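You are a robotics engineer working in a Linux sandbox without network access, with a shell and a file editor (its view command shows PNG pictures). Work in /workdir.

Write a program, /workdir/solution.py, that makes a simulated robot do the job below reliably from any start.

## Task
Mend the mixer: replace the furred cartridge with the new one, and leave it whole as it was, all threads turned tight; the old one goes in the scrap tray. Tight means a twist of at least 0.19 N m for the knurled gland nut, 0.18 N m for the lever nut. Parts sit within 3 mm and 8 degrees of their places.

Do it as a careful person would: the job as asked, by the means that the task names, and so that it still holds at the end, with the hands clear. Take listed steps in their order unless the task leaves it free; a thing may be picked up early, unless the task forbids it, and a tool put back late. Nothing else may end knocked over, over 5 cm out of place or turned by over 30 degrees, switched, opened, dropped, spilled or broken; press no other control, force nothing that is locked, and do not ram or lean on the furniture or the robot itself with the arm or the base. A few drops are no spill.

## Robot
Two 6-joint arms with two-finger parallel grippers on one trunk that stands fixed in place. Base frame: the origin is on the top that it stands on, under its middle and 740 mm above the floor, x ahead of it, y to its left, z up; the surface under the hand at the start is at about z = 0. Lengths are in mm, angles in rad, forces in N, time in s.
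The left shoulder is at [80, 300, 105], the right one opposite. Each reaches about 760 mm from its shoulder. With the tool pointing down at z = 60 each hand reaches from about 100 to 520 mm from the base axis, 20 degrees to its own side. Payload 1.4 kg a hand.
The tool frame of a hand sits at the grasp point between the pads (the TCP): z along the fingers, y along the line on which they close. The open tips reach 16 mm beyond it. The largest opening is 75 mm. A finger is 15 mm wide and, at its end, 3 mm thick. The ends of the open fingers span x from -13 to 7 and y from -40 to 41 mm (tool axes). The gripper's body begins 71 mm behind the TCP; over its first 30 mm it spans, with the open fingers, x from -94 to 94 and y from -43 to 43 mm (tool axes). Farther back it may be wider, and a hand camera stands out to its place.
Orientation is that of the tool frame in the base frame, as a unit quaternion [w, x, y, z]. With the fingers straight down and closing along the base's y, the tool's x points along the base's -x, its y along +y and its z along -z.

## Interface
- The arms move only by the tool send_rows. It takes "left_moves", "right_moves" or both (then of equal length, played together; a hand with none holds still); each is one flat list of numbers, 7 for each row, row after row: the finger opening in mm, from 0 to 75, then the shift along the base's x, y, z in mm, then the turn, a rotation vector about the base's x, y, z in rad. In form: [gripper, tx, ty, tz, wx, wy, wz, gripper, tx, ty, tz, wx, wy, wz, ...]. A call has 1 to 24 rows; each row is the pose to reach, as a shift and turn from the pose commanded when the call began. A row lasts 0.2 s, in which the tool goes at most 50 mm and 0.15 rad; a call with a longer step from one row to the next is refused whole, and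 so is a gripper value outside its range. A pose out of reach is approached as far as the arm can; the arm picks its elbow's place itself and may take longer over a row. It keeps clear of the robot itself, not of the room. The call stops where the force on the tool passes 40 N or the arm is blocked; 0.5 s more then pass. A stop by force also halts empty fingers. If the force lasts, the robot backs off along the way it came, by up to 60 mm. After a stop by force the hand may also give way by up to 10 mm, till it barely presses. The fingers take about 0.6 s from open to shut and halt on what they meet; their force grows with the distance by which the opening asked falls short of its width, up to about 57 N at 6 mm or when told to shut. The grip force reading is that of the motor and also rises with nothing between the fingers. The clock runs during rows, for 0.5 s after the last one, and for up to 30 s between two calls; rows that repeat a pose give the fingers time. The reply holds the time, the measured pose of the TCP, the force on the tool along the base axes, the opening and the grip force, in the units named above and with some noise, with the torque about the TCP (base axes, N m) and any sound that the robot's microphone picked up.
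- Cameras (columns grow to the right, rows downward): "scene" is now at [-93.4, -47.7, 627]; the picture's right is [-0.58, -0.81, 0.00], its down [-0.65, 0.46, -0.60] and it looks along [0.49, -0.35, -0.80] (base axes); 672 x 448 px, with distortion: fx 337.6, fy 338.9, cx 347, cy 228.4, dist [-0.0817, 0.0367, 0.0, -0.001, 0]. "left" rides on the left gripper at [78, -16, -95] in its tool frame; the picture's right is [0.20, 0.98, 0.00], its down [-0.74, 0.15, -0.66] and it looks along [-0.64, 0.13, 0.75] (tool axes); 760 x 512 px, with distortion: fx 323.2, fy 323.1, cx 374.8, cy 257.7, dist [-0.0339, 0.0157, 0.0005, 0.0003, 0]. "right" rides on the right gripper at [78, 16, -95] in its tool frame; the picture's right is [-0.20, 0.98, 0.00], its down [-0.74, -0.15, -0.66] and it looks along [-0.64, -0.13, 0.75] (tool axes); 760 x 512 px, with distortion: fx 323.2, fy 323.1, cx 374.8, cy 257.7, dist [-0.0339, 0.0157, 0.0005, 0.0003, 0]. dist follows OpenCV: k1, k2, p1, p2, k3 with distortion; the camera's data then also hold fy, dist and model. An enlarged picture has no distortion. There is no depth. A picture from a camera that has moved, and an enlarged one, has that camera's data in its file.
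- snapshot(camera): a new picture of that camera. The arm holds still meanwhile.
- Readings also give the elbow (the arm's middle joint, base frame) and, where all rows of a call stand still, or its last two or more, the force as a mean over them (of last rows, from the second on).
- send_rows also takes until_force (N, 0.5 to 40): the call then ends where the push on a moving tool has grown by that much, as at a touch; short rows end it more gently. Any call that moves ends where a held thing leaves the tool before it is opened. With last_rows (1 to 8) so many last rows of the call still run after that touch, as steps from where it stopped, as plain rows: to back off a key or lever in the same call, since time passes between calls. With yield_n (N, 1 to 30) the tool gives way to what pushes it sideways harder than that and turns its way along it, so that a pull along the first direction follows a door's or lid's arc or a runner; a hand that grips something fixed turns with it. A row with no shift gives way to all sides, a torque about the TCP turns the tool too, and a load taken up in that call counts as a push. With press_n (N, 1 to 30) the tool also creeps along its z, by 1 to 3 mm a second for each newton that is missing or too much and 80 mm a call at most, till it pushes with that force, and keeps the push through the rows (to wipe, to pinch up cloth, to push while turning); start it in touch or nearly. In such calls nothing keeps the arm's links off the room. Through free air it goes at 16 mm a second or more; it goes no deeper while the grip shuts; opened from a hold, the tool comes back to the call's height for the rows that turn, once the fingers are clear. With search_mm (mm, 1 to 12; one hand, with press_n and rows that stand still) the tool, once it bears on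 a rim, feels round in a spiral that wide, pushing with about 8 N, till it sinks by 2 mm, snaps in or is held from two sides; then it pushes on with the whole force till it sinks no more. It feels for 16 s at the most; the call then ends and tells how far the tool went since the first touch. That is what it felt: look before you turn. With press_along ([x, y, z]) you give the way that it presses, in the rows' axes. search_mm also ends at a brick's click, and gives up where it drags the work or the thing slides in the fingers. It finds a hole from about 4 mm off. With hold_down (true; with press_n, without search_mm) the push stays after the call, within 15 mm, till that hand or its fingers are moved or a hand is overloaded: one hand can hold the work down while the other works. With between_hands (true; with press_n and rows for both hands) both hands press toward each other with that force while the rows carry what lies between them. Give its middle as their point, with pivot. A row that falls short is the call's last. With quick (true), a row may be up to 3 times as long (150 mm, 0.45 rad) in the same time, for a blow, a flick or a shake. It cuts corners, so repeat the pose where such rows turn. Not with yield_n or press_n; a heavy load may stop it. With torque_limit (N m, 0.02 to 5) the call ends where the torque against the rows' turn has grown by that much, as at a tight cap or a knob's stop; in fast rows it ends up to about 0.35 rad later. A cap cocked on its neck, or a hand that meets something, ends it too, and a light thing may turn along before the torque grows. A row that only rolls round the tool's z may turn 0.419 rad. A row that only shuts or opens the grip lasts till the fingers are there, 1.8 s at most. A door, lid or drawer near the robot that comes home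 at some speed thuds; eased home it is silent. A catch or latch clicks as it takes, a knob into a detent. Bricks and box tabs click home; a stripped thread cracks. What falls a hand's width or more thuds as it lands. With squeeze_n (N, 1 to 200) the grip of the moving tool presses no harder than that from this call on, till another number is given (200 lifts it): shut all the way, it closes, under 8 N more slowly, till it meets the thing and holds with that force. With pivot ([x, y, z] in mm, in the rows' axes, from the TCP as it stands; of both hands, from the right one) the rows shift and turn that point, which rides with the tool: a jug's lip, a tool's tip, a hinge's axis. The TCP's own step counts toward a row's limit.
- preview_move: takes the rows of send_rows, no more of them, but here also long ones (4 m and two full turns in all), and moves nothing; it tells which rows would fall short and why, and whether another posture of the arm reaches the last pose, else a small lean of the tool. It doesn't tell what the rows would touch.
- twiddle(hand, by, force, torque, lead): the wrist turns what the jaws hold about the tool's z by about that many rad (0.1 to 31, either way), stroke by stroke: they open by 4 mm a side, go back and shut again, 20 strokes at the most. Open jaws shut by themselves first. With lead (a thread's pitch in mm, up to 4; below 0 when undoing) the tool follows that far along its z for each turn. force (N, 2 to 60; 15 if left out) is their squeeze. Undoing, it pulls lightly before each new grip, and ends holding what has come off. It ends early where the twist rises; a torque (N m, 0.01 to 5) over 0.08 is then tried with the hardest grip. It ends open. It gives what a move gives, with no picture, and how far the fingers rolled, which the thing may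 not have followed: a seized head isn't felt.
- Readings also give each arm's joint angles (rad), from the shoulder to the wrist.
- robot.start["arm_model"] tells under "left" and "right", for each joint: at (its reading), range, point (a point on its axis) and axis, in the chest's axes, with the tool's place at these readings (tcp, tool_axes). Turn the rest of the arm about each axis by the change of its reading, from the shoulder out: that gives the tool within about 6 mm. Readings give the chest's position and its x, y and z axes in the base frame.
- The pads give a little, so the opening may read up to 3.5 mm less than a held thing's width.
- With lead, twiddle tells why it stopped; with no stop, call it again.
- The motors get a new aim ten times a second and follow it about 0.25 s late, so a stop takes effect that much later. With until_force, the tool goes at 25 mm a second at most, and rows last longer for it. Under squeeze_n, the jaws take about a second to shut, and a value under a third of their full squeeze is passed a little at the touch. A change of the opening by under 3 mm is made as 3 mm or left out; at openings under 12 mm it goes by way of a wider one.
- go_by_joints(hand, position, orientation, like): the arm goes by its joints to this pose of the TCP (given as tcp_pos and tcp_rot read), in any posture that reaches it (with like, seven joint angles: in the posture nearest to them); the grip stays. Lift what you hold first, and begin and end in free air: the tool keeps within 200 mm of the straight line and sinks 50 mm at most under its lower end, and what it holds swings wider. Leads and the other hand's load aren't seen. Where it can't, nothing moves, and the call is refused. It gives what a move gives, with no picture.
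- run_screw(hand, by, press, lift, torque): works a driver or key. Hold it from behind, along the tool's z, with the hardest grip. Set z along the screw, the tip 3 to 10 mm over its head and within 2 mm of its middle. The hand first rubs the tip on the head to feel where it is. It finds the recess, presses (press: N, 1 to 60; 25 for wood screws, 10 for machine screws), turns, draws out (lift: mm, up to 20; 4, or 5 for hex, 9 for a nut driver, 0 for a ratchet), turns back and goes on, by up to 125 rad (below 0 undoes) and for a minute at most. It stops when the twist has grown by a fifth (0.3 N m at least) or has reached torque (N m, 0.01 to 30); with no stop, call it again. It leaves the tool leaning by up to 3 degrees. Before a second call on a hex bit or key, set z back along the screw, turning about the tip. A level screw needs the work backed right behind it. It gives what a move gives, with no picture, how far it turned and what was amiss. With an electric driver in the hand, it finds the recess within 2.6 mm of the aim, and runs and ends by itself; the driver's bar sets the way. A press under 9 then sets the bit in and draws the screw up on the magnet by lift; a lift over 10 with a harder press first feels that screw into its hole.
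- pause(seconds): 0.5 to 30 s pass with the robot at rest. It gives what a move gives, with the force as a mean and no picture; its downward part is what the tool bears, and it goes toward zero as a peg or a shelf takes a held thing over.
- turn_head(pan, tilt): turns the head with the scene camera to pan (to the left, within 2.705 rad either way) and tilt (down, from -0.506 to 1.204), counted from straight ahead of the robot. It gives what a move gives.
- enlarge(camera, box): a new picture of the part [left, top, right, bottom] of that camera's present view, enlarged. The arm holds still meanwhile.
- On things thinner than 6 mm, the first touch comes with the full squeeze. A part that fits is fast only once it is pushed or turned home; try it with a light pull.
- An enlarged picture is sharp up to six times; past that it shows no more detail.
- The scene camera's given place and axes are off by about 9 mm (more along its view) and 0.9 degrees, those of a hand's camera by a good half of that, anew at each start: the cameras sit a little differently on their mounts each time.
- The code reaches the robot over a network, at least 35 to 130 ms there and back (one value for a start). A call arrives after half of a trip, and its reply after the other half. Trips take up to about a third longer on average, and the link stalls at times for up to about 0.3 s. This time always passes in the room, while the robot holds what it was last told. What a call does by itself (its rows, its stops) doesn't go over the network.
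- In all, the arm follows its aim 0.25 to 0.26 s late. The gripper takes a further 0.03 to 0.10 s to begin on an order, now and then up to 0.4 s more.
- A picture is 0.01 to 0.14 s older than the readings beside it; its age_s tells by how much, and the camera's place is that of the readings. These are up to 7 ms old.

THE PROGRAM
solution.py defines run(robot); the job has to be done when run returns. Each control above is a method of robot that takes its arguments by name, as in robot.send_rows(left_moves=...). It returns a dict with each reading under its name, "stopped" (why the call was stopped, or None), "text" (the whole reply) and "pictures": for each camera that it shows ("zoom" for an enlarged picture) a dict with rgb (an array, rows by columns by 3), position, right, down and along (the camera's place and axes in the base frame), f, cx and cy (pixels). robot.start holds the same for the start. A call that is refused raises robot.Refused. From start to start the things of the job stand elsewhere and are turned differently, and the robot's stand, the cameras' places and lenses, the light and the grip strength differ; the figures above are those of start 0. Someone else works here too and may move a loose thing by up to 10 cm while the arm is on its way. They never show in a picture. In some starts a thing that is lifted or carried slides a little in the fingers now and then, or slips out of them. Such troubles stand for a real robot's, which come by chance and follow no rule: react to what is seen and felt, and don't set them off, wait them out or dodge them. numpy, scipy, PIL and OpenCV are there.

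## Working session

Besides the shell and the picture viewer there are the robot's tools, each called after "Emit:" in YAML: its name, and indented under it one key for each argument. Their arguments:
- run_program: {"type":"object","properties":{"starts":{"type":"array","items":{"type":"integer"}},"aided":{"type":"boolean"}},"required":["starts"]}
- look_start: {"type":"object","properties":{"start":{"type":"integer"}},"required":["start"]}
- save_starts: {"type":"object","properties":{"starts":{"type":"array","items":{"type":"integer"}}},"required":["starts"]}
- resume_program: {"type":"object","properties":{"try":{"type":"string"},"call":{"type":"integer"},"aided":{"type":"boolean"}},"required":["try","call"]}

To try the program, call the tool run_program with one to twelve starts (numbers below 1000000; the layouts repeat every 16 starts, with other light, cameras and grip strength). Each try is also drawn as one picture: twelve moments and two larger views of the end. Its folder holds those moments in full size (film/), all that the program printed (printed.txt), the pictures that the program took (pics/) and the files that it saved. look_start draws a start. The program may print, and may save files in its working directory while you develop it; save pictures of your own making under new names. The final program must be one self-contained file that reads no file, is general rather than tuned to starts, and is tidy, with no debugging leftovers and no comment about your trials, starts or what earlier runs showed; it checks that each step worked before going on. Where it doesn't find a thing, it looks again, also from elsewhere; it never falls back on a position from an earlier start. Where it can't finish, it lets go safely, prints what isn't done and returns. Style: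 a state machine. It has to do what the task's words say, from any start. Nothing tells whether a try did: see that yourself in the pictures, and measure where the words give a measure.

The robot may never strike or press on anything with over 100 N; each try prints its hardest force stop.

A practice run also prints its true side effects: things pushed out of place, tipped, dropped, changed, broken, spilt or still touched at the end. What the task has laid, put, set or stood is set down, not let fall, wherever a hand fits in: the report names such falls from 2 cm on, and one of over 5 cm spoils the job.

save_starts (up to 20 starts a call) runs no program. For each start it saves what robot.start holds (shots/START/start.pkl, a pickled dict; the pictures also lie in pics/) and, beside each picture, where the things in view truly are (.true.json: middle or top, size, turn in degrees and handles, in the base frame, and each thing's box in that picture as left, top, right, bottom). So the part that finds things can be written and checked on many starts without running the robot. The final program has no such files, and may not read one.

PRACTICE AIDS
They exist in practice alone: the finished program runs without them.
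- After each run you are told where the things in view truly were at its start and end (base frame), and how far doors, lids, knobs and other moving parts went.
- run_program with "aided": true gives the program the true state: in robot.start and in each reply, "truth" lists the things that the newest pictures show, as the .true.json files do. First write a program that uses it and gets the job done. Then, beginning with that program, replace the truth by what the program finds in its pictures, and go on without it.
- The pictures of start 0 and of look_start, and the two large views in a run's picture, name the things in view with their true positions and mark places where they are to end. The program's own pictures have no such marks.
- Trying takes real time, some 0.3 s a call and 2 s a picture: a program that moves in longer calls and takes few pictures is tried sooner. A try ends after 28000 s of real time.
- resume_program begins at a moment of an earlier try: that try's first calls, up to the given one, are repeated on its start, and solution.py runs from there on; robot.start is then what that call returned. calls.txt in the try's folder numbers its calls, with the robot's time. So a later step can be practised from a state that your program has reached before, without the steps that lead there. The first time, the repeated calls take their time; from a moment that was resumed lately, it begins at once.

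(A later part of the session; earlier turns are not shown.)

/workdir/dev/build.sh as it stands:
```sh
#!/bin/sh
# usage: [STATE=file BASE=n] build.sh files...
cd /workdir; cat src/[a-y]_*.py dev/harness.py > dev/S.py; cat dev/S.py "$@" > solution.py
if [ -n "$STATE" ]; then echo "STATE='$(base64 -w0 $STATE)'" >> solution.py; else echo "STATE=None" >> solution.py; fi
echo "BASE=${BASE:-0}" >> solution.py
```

```bash
cd /workdir && cat dev/harness.py dev/w.py dev/e14.py dev/mock.py
```

```text
import pickle, base64, time, builtins, traceback, sys
np.set_printoptions(precision=2, suppress=True, linewidth=200)
TRACE=[]; REC=[None]
def print(*a,end='\n'):
    TRACE.append(' '.join(map(str,a))+end)
def say(*a):
    print(*a); builtins.print(*a)
def flush(): open('trace.txt','w').write(''.join(TRACE))
class Rec:
    def __init__(s, robot, n=0): s.r=robot; s.Refused=robot.Refused; s.start=robot.start; s.n=n; s.log=[]; s.truth={}; s.keep('start',{},robot.start); REC[0]=s
    def keep(s,name,kw,r):
        d={k:v for k,v in r.items() if k!='pictures'}
        d['pictures']={k:{a:b for a,b in v.items() if a!='rgb'} for k,v in r.get('pictures',{}).items()}
        s.clock=r.get('clock',getattr(s,'clock',0)); s.last=r
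        t=r.get('truth')
        if t: s.truth.update({x['name']:x for x in (t['things'] if isinstance(t,dict) else t) if 'centre' in x})
        f=sys._getframe(2); st=[]
        while f and len(st)<9: st.append(f.f_code.co_name); f=f.f_back
        s.log.append((s.n,name,kw,d,st))
    def __getattr__(s,name):
        if name.startswith('__'): raise AttributeError(name)
        def f(**kw):
            s.n+=1
            try: r=getattr(s.r,name)(**kw)
            except s.Refused as e: say('   [%d] refused'%s.n,name,e); raise
            s.keep(name,kw,r)
            x=[l for l in r['text'].split('\n') if l and not l.startswith(('clock','left_','right_','chest','head')) and 'joints allow' not in l and 'stops so far' not in l and not l.startswith('truth')]
            if name=='send_rows':
                if x or r['stopped']: say('   [%d]'%s.n,str(r['stopped'] or x)[:200])
            elif name not in('snapshot','enlarge'): print('   [%d]'%s.n,name,r['stopped'],str(x)[:200])
            return r
        return f
    def save(s): pickle.dump(s.log,open('log.pkl','wb')); flush()
def save_view(name,view):
    cv2.imwrite(name+'.jpg',np.clip(view.image,0,255).astype(np.uint8)[...,::-1],[cv2.IMWRITE_JPEG_QUALITY,97,cv2.IMWRITE_JPEG_SAMPLING_FACTOR,cv2.IMWRITE_JPEG_SAMPLING_FACTOR_444])
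    pickle.dump((view.pose.p,view.pose.R,view.focal,view.centre,view.lens,cv2.imencode('.png',view.blind)[1]),open(name+'.cam','wb'))
def load_view(name):
    import os
    name=name[:-4] if name[-4]=='.' else name
    p,R,f,c,k,*b=pickle.load(open(name+'.cam','rb'))
    v=View(dict(f=f[0],fy=f[1],cx=c[0],cy=c[1],dist=k,rgb=cv2.imread(name+('.png' if os.path.exists(name+'.png') else '.jpg'))[...,::-1]),Pose(p,R))
    if b: v.blind=cv2.imdecode(b[0],0)
    return v
def deg(x): return np.degrees(x)
def overlay(v,th,pose,others=(),text=''):
    im=np.clip(v.image,0,255).astype(np.uint8).copy(); im[v.blind>0]=im[v.blind>0]//2+40
    L=th.outline(v,pose,others)
    for p in np.clip(v.pixels(pose(L.points)),-99,9999): cv2.circle(im,tuple(np.int32(p*16)),20,(255,0,255),-1,cv2.LINE_AA,4)
    cv2.putText(im,text,(8,26),0,.8,(255,255,0),2)
    return im[...,::-1]
D=np.array([1,1,1,57.3,57.3,57.3])


def wrapm(cls,name,after=None,before=None):
    old=getattr(cls,name)
    def new(s,*a,**k):
        if before: before(s,*a,**k)
        r=old(s,*a,**k)
        if after: after(s,r,*a,**k)
        return r
    new.__name__=name; setattr(cls,name,new)
LAST={}
def _look(a,v,*x,**k):
    LAST['view']=v; LAST['n']=REC[0].n; save_view('v%04d'%REC[0].n,v)
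wrapm(Arm,'look',_look)
wrapm(Job,'look_at_scene',lambda j,v,*a,**k: save_view('s%04d'%REC[0].n,v))
def _sight(th,r,view,pose,spread,reaches,others=()): LAST['sight']=(th,r,view,others); LAST.setdefault('all',[]).append((th,r,view,others,pose))
wrapm(Thing,'sight',_sight)
def shot(tag,th,r,view,others):
    cv2.imwrite('o%04d_%s.jpg'%(LAST['n'],tag),overlay(view,th,r.pose,others,'%d %s %s e%.2f c%.2f'%(LAST['n'],tag,th.name,r.edges,r.colours)))
TN={'lever':'mixer lever','red ring':'scald stop ring','gland nut':'knurled gland nut','white ring':'pressure ring'}
def tru(j,part,pose):
    t=REC[0].truth.get(TN.get(part.name,part.name)); m=REC[0].truth.get('_board')
    if not t or m is None: return ''
    c=j.mixer.pose(m.inverse()(t['centre'])); mine=pose(part.corners.min(0)/2+part.corners.max(0)/2)
    return 'TRUE d%s yaw %.1f tilt %s'%(mine-c,deg(wrap(pose.yaw-(np.radians(t['yaw']+90)-m.yaw+j.mixer.pose.yaw),part.period or 1e-6)),t['tilt'])
def _find(j,r,part,*a,**k):
    th,s,v,o=LAST['sight']; shot('find',th,s,v,o)
    print('  [%d] find'%REC[0].n,part.name,r,s.pose.p,'yaw %.1f e%.2f c%.2f'%(deg(part.pose.yaw),s.edges,s.colours),tru(j,part,part.pose))
wrapm(Job,'find',_find)
def _hold0(j,*a,**k): LAST['grip']=j.grip
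def _hold(j,r,*a,**k):
    th,s,v,o=LAST['sight']; shot('hold',th,r,v,o); T=j.arm.pose(); ax=turn_z(heading(T)); P=T@j.grip; d=(P@Pose(UP*th.hold)).minus(T@LAST['grip']@Pose(UP*th.hold))
    print('  [%d] hold'%REC[0].n,th.name,'moved',np.r_[d[:3]@ax,d[3:]@ax]*D,'e%.2f w%.1f'%(r.edges,j.arm.width),tru(j,th,P))
wrapm(Job,'check_hold',_hold,_hold0)
def _seat0(j,*a): LAST['all']=[]
def _seat(j,r):
    d={th.name:(th,s,v,o) for th,s,v,o,_ in LAST['all']}
    for i,x in enumerate(d.values()): shot('seat%d'%i,*x)
wrapm(Job,'check_seat',_seat,_seat0)
def _sb0(a,*x,**k): LAST['p']=a.pose()@Pose(PINCH)
wrapm(Arm,'see_board',lambda a,r,*x,**k: print('  [%d] board'%REC[0].n,r,(a.pose()@Pose(PINCH)).minus(LAST['p'])*D),_sb0)
wrapm(Arm,'see_point',lambda a,r,v,s,p: print('  [%d] point'%REC[0].n,s-p,'err',a.error[:6]*57.3,a.error[6:12]))
def _st0(a,*x,**k): LAST['n0']=REC[0].n
wrapm(Arm,'settle',lambda a,r,goal,*x,**k: print('  [%d] settle'%REC[0].n,REC[0].n-LAST['n0'],(a.pose()@Pose(PINCH)).minus(goal@Pose(PINCH))*D),_st0)
wrapm(Arm,'grip',lambda a,r,o,*x,**k: print('  [%d] grip %.0f -> %.1f'%(REC[0].n,o,a.width),a.pinch(),'F',a.force,'T',a.torque))
def pose_out(P): return None if P is None else (P.p,P.R)
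_TI=Trouble.__init__
def _ti(s,*a):
    _TI(s,*a); say('[%d] TROUBLE'%REC[0].n,str(a[0])[:90],[f.name for f in traceback.extract_stack() if f.name not in('new','run','<module>','_ti')][-5:])
Trouble.__init__=_ti
MOST_TROUBLES=4
def run(robot):
    r=Rec(robot); j=Job(r); t=r.truth.get('chrome sleeve')
    if t: r.truth['_board']=Pose(t['centre'][:2]+[0],turn_z(np.radians(t['yaw']+90)))
    for name in STATES:
        def before(j,*a,name=name,**k):
            LAST['all']=[]
            print('[%d] %.0fs == %s'%(r.n,r.clock,name),j.held and j.held.name or '',[p.name[:3] for p in j.stack][-1:]); flush()
        wrapm(Job,name,None,before)
    j.chores=[getattr(j,c.__name__) for c in j.chores]
    try: j.run()
    except Exception as e:
        say('[%d] %.0fs EXC'%(r.n,r.clock),repr(e),[f.name for f in traceback.extract_tb(e.__traceback__) if f.name!='new'][2:],traceback.extract_tb(e.__traceback__)[-1].lineno); print(traceback.format_exc())
        try: j.arm.look(); j.look_at_scene()
        except Exception: pass
    finally: r.save()
    say('end',TRACE[-1].strip()[:200])
STATES='make_way calibrate survey take_hold undo pull_off park scrap fetch fit tighten finish recover hunt give_up'.split()


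def run(robot):
    r=Rec(robot); j=Job(r); a=None
    try:
        j.find_mixer(); j.make_way(); j.calibrate(); a=j.arm; nut=j.stack[-1]
        j.approach(nut,*j.choose_grasp(nut)); j.close_on(nut)
        mid,pitch=j.choose_grasp(nut); low,high=j.arc(nut,pitch,mid); j.regrip(nut,low,pitch)
        def note(tag):
            tz=a.torque[2]; r.snapshot(camera=a.hand); t=r.truth
            print('D',tag,'%.2f %.2f'%(nut.wound,tz),t['lever nut']['yaw'],t['mixer lever']['yaw'],t['lever nut']['centre'][2],t['mixer lever']['centre'][2],a.width); flush()
        note('start')
        for i in range(60):
            if j.facing(nut)+.1>high: break
            j.screw(nut,j.facing(nut)+(0.02*(i+1) if i<5 else .1 if i<14 else .2),-1.0); note('undo')
        nut.tight=False; tz=0; step=.2
        for i in range(130):
            if j.facing(nut)-step<low: j.regrip(nut,high,pitch)
            j.screw(nut,j.facing(nut)-step,-2.0); tz=a.torque[2]; note('do'); step=0.1+max(tz-.35,0)/8 if tz>.15 else .2
            if tz>0.9 or nut.wound>THREAD+7: break
        j.let_go(nut); j.back_off(nut)
    except Exception as e: say('EXC',repr(e),traceback.format_exc()[-400:])
    finally: r.save()
import sys; sys.path.insert(0,'dev')
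import S
from S import *
import json,traceback,builtins
from builtins import print
def go(i,verbose=False,draw=None):
    st=pickle.load(open('shots/%d/start.pkl'%i,'rb')); tr={}
    for c in ('left','right','scene'): tr.update({t['name']:t for t in json.load(open('shots/%d/pics/000_%s.true.json'%(i,c)))['things'] if 'centre' in t})
    class R:
        start=st; Refused=KeyError
        def snapshot(s,camera): return {'pictures':{camera:st['pictures'][camera]}}
        def enlarge(s,camera,box): return {'pictures':{'zoom':st['pictures'][camera]}}
    j=Job(R()); log=[]; out=[]
    def follow(a,path,*x,**k): a.q=path[-1]; a.width=a.opening if not j.held else j.held.width; log.append(len(path))
    Arm.follow=follow
    def settle(a,g,*x,**k): a.q=a.reach(g)
    Arm.settle=settle; Arm.bear=lambda *a,**k:None
    def grip(a,o,s=None): a.opening=o; a.width=o; return o
    Arm.grip=grip; Arm.see_fingers=lambda a:True; Arm.see_board=lambda *a:True
    Job.see_board=lambda s:True; Job.check_hold=lambda s:None; Job.check_seat=lambda s:s.decide; Job.find_tray=FT; S.standing=lambda v,t,p,*a:Sighting(p,0,0); Job.find=lambda *a,**k:True
    def close_on(s,part):
        s.arm.width=part.width; s.arm.opening=0; s.grip=s.arm.pose().inverse()@part.pose
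        t=s.arm.pose(); y=heading(t); d='%s(%.1f %.1f)'%(part.name[:3],wrap(y-s.arm.azimuth(t.p)),-np.arcsin(t.R[:2,2]@turn_z(y)[:2,0]))
        if sys._getframe(1).f_code.co_name!='regrip': out.append(d)
    Job.close_on=close_on
    def tighten(s):
        n=s.stack[-1]; n.tight=True; m,p=s.choose_grasp(n); s.let_go(n); s.swing(n,m,p); s.let_go(n); s.back_off(n); return s.decide
    Job.tighten=tighten
    def tp(n): t=tr[n]; return Pose(t['centre'][:2]+[0],turn_z(np.radians(t['yaw']+90)))
    survey=SURVEY
    def spot(s,views,thing,*a,**k):
        n={'bottle':'body wash bottle'}.get(thing.name,thing.name)
        if thing is s.leaflet: thing.pose=tp(n)@Pose([-96.5,0,0])
        elif n in tr: thing.pose=tp(n)
        return True
    Job.spot=spot
    def sv(s):
        r=survey(s); cells=s.free_mat[0]; b=s.mixer.pose.inverse()(cells)
        ok=np.min([t.distance(cells+8*UP) for t in s.room.standing([s.room.table])],0)
        ok=np.minimum(ok,np.maximum(60-s.leaflet.pose.inverse()(cells)[:,0],0)); ok=np.minimum(ok,(cells@s.mixer.pose.R[:,0])+(150 if abs(s.mixer.pose.yaw)>.4 else 120))
        for h in SIDE: ok=np.minimum(ok,Box((-40,40),(-104,104),(-9,9)).distance(cells-arm_base(h)))
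        s.free_mat=cells,ok; return r
    Job.survey=sv
    def sd(s,place):
        SD(s,place); out.append('->(%d,%d)'%tuple(place.p[:2]))
    Job.set_down=sd
    def arc(s,*a):
        r=ARC(s,*a)
        if sys._getframe(1).f_code.co_name=='undo': out.append('arc%.1f'%(r[1]-r[0]))
        return r
    Job.arc=arc
    S.print=lambda *a,**k:None
    t=time.time()
    j.chores=[getattr(j,n) for n in ('find_mixer','make_way','calibrate','survey')]; state=j.decide
    try:
        while state: state=state()
    except Trouble as e:
        out.append('TROUBLE %s %s'%(e,[f.name for f in traceback.extract_tb(e.__traceback__)][1:]))
    print(i,j.arm.hand,'%.1fs'%(time.time()-t),' '.join(out))
    return j
def FT(s):
    t=s.vantage(s.tray.pose.p,130,100); s.travel(t)
SURVEY=Job.survey; SD=Job.set_down; ARC=Job.arc
if __name__=='__main__':
    for i in (map(int,sys.argv[1:]) if sys.argv[1:] else range(16)): go(i,len(sys.argv)>1)
```

```bash
cd /workdir && sed -i 's/Job.see_board=lambda s:True/Job.see_board=lambda *a:True/' dev/mock.py && dev/build.sh dev/w.py dev/e14.py && python3 dev/mock.py 0 2 2>&1 | tail -5
```

```text
0 right 4.4s lev(-0.0 -0.2) arc3.6 ->(384,-144) lev(-0.8 -0.2) ->(151,91) chr(-0.0 -0.2) ->(384,-72) red(-0.0 -0.2) ->(408,-216) gla(-0.0 -0.2) arc3.8 ->(252,84) whi(-0.0 -0.2) ->(240,-228) fur(-0.0 -0.2) ->(318,-307) new(0.2 -0.2) whi(1.2 -0.2) gla(-0.0 -0.2) red(-0.0 -0.2) chr(0.4 -0.2) lev(-0.0 -0.2) lev(-0.0 -0.2)
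2 right 6.7s lev(-0.0 -0.3) arc2.2 ->(144,-36) lev(-0.4 -0.2) ->(237,-95) chr(-0.0 -0.3) ->(312,-36) red(-0.0 -0.2) ->(192,-60) gla(-0.0 -0.3) arc3.6 ->(264,-204) whi(-0.0 -0.2) ->(120,24) fur(-0.0 -0.2) ->(403,-148) new(-0.0 -0.3) whi(-0.2 -0.2) gla(-0.0 -0.2) red(1.0 -0.2) chr(-0.0 -0.3) lev(-0.0 -0.3) lev(-0.0 -0.3)
```

Emit:
run_program:
  starts: [0,3,13]
  aided: true

```text
start 0: the program ran to its end; ended at 277 s after 302 calls; force stops 0; side effects: mx knob is still touched; picture: runs/026_start0/film.png
truly, at the start (base frame, mm): new cartridge middle [136.0, -95.0, 45.0], turned -165.0 degrees; chrome sleeve middle [250.0, -80.0, 69.0], turned -90.0 degrees; mixer lever middle [222.0, -80.0, 108.0], turned -90.0 degrees; lever nut middle [250.0, -80.0, 124.0], turned -90.0 degrees; scrap tray top [318.0, -307.0, 4.0], turned 112.0 degrees; scrap tray middle [318.0, -307.0, 13.0], turned 112.0 degrees; leaflet middle [544.0, -32.0, 133.0], turned -84.0 degrees
truly, at the end (base frame, mm): new cartridge middle [136.0, -95.0, 45.0], turned -165.0 degrees; chrome sleeve middle [250.0, -80.0, 69.0], turned -90.0 degrees; mixer lever middle [221.0, -79.0, 108.0], turned -92.0 degrees; lever nut middle [250.0, -80.0, 124.0], turned 136.0 degrees; scrap tray top [318.0, -307.0, 4.0], turned 112.0 degrees; scrap tray middle [318.0, -307.0, 13.0], turned 112.0 degrees; leaflet middle [544.0, -32.0, 133.0], turned -84.0 degrees
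   [302] stopped in row 4 (right hand): the held thing left the tool; the commanded pose is now the measured one
[302] TROUBLE stopped in row 4 (right hand): the held thing left the tool; the commanded pose is now the ['_run_module_as_main', '_run_code', 'screw', 'follow', 'send']
EXC Trouble('stopped in row 4 (right hand): the held thing left the tool; the commanded pose is now the measured one') ^^^^^^^^^^^^^^^^^^^^^^^^^^^^^^^^^^^^^^^^^^^
  File "solution.py", line 991, in follow
    self.send(aims, quick=swing > 0.12)
    ~~~~~~~~~^^^^^^^^^^^^^^^^^^^^^^^^^^
  File "solution.py", line 962, in send
    raise Trouble(reply['stopped'] or 'the arm fell short of a pose')
<run_path>.Trouble: stopped in row 4 (right hand): the held thing left the tool; the commanded pose is now the measured one

start 3: the program ran to its end; ended at 245 s after 296 calls; force stops 0; side effects: mx knob is still touched; picture: runs/026_start3/film.png
truly, at the start (base frame, mm): new cartridge middle [460.0, -189.0, 45.0], turned -152.0 degrees; chrome sleeve middle [300.0, -130.0, 69.0], turned -90.0 degrees; mixer lever middle [272.0, -130.0, 108.0], turned -90.0 degrees; lever nut middle [300.0, -130.0, 124.0], turned -90.0 degrees; scrap tray top [376.0, -364.0, 4.0], turned 61.0 degrees; scrap tray middle [376.0, -364.0, 13.0], turned 61.0 degrees; leaflet middle [616.0, -116.0, 133.0], turned -91.0 degrees
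truly, at the end (base frame, mm): new cartridge middle [460.0, -189.0, 45.0], turned -152.0 degrees; chrome sleeve middle [300.0, -130.0, 69.0], turned -90.0 degrees; mixer lever middle [272.0, -129.0, 108.0], turned -93.0 degrees; lever nut middle [300.0, -130.0, 124.0], turned 152.0 degrees; scrap tray top [376.0, -364.0, 4.0], turned 61.0 degrees; scrap tray middle [376.0, -364.0, 13.0], turned 61.0 degrees; leaflet middle [616.0, -116.0, 133.0], turned -91.0 degrees
   [296] stopped in row 4 (right hand): the held thing left the tool; the commanded pose is now the measured one
[296] TROUBLE stopped in row 4 (right hand): the held thing left the tool; the commanded pose is now the ['_run_module_as_main', '_run_code', 'screw', 'follow', 'send']
EXC Trouble('stopped in row 4 (right hand): the held thing left the tool; the commanded pose is now the measured one') ^^^^^^^^^^^^^^^^^^^^^^^^^^^^^^^^^^^^^^^^^^^
  File "solution.py", line 991, in follow
    self.send(aims, quick=swing > 0.12)
    ~~~~~~~~~^^^^^^^^^^^^^^^^^^^^^^^^^^
  File "solution.py", line 962, in send
    raise Trouble(reply['stopped'] or 'the arm fell short of a pose')
<run_path>.Trouble: stopped in row 4 (right hand): the held thing left the tool; the commanded pose is now the measured one

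start 13: the program ran to its end; ended at 221 s after 269 calls; force stops 0; side effects: none; picture: runs/026_start13/film.png
truly, at the start (base frame, mm): new cartridge middle [334.0, -344.0, 45.0], turned -130.0 degrees; chrome sleeve middle [300.0, -180.0, 69.0], turned -90.0 degrees; mixer lever middle [272.0, -180.0, 108.0], turned -90.0 degrees; lever nut middle [300.0, -180.0, 124.0], turned -90.0 degrees; leaflet middle [547.0, -270.0, 133.0], turned -103.0 degrees; scrap tray middle [280.0, -490.0, 13.0], turned -90.0 degrees
truly, at the end (base frame, mm): new cartridge middle [334.0, -344.0, 45.0], turned -130.0 degrees; chrome sleeve middle [300.0, -180.0, 69.0], turned -90.0 degrees; mixer lever middle [272.0, -179.0, 108.0], turned -93.0 degrees; lever nut middle [300.0, -180.0, 124.0], turned 145.0 degrees; scrap tray top [280.0, -490.0, 4.0], turned -90.0 degrees; leaflet middle [547.0, -270.0, 133.0], turned -103.0 degrees; scrap tray middle [280.0, -490.0, 13.0], turned -90.0 degrees
```

```bash
cd /workdir && for s in 0 3 13; do echo "== $s"; grep -a '^D \| D ' runs/026_start$s/trace.txt | sed 's/.*D \(undo\|do\|start\)/\1/' | awk '{printf "%s %s %s | %s %s | %s %s %s\n",$1,$2,$3,$4,$5,$6,$7,$8}' | cut -c1-80 > /tmp/d$s.txt; done; paste /tmp/d0.txt /tmp/d3.txt /tmp/d13.txt | column -t -s$'\t'
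```

```text
== 0
== 3
== 13bash: column: command not found
```

```bash
cd /workdir && for s in 0 3 13; do echo "== $s"; grep -a 'chi\|board' runs/026_start$s/trace.txt | cut -c1-170; done
```

```text
== 0
chi 0.4 board 167 0.49   [6] board False [0. 0. 0. 0. 0. 0.]
board 281 0.93 chi 3.3   [8] board True [  2.99 -16.23  -3.74  -0.92   2.57  -0.44]
chi 2.7   [8] point [-0.79  0.31 -0.44] err [-0.93  0.29  0.61  1.26 -1.96 -0.38] [  9.65 -11.42   0.1    2.47  -1.4   -1.36]
board 184 0.73 chi 4.2   [10] board True [ 0.01 -0.93  0.9  -0.05 -0.31  0.37]
chi 0.2   [10] point [ 0.31  0.27 -0.48] err [-1.37  1.21 -0.26  1.06 -1.9  -1.05] [  4.91 -14.4    0.24   2.43  -1.38  -1.41]
board 226 0.94 chi 4.0   [12] board True [ 0.48  1.11  0.75  0.43 -0.23  0.06]
chi 0.9   [12] point [-0.2  -0.78  0.15] err [-1.46  0.88 -0.06  1.07 -2.02 -1.25] [  5.69 -13.09   0.29   2.42  -1.27  -1.39]
board 173 0.97 chi 0.5   [14] board True [ 0.11 -1.01 -0.19 -0.2   0.08 -0.12]
board 144 0.95 chi 1.0   [16] board True [ 0.2  -0.15 -0.47 -0.05  0.01 -0.02]
board 64 1.00 chi 2.5   [22] board True [ 1.3  -0.1   0.18  0.07 -0.22 -0.25]
board 137 0.71 chi 4.5   [124] board True [ 0.5   1.81 -0.    0.4  -0.03  0.11]
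board 146 0.72 chi 2.7   [219] board True [-0.07 -0.02  0.09  0.01  0.07 -0.01]
== 3
chi 0.8 board 275 0.96 chi 0.5   [6] board True [-7.64 -2.8  -2.07 -0.18  0.41 -0.77]
chi 4.3   [6] point [-0.74  0.14 -0.98] err [-0.25 -0.03  0.27  0.6  -0.12  0.58] [-3.73 -0.35  0.06  0.46 -4.24  2.7 ]
board 280 0.99 chi 1.5   [8] board True [-0.54 -0.57 -0.49 -0.09  0.02  0.12]
chi 2.1   [8] point [-0.17 -0.36 -0.62] err [-0.29 -0.13  0.4   0.67 -0.16  0.45] [-3.26  0.17  0.18  0.47 -4.1   2.75]
board 240 0.95 chi 2.8   [10] board True [-0.02  0.73  0.01 -0.01 -0.2   0.32]
chi 1.7   [10] point [ 0.36  0.35 -0.99] err [-0.15 -0.17  0.41  0.68 -0.09  0.46] [-3.    0.28  0.11  0.42 -4.06  2.73]
board 199 0.99 chi 1.0   [12] board True [ 0.56  0.04  0.14  0.14 -0.12 -0.02]
chi 1.2   [12] point [-0.15 -0.13 -0.51] err [ 0.07 -0.18  0.39  0.67 -0.08  0.62] [-2.27 -0.36  0.12  0.4  -4.01  2.72]
board 194 0.98 chi 0.3   [14] board True [-0.18 -0.92 -0.22 -0.11  0.1  -0.12]
board 172 0.86 chi 6.5   [17] board True [ 0.59 -0.44 -0.61 -0.05 -0.02 -0.01]
board 67 1.00 chi 1.7   [25] board True [ 0.83  0.54  0.71  0.09 -0.28 -0.08]
board 122 0.72 chi 0.9   [128] board True [ 0.21  0.56 -0.05  0.12 -0.01 -0.  ]
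board 111 0.66 chi 0.9   [224] board True [ 0.06 -0.25  0.01 -0.03  0.01 -0.05]
== 13
chi 5.4 board 303 0.98 chi 3.3   [6] board True [-0.31 -6.46  2.83  1.43 -2.62 -1.66]
chi 0.8   [6] point [ 0.06  0.36 -0.55] err [-0.96 -1.3   0.2  -1.77 -0.21  0.74] [-5.87 -6.94 -0.41  8.07  4.07 -8.86]
board 276 0.97 chi 2.3   [8] board True [-1.54  1.22 -1.55 -0.03  0.13  0.01]
chi 1.4   [8] point [ 0.29 -0.72 -0.54] err [-1.16 -0.04 -0.51 -2.25 -0.28  0.55] [-11.91  -8.72  -0.3    8.07   4.11  -8.85]
board 288 1.00 chi 2.0   [10] board True [ 0.17  0.39  0.22 -0.03 -0.25  0.3 ]
chi 0.5   [10] point [-0.03  0.11 -0.35] err [-1.14 -0.07 -0.5  -2.3  -0.26  0.45] [-12.11  -8.61  -0.33   8.04   4.17  -8.86]
board 199 0.99 chi 3.2   [12] board True [-0.16 -0.33  0.58  0.04 -0.27 -0.  ]
chi 1.2   [12] point [-0.56  0.13  0.12] err [-1.27  0.01 -0.58 -2.36 -0.3   0.27] [-12.75  -8.5   -0.24   8.04   4.13  -8.9 ]
board 221 0.98 chi 0.4   [14] board True [ 0.07 -0.7  -0.61 -0.05  0.11 -0.24]
board 224 0.99 chi 3.8   [16] board True [ 0.54 -0.57 -0.08 -0.05 -0.05 -0.13]
board 79 1.00 chi 0.9   [23] board True [-0.25  1.54  0.38  0.13 -0.09  0.28]
board 82 0.52 board 82 0.52   [111] board False [-0.01 -0.01 -0.01 -0.    0.   -0.  ]
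  [111] board False [-0.01 -0.01 -0.01 -0.    0.   -0.  ]
board 84 0.53 board 84 0.53   [187] board False [-0.01 -0.01 -0.01 -0.    0.    0.  ]
  [187] board False [-0.01 -0.01 -0.01 -0.    0.    0.  ]
```

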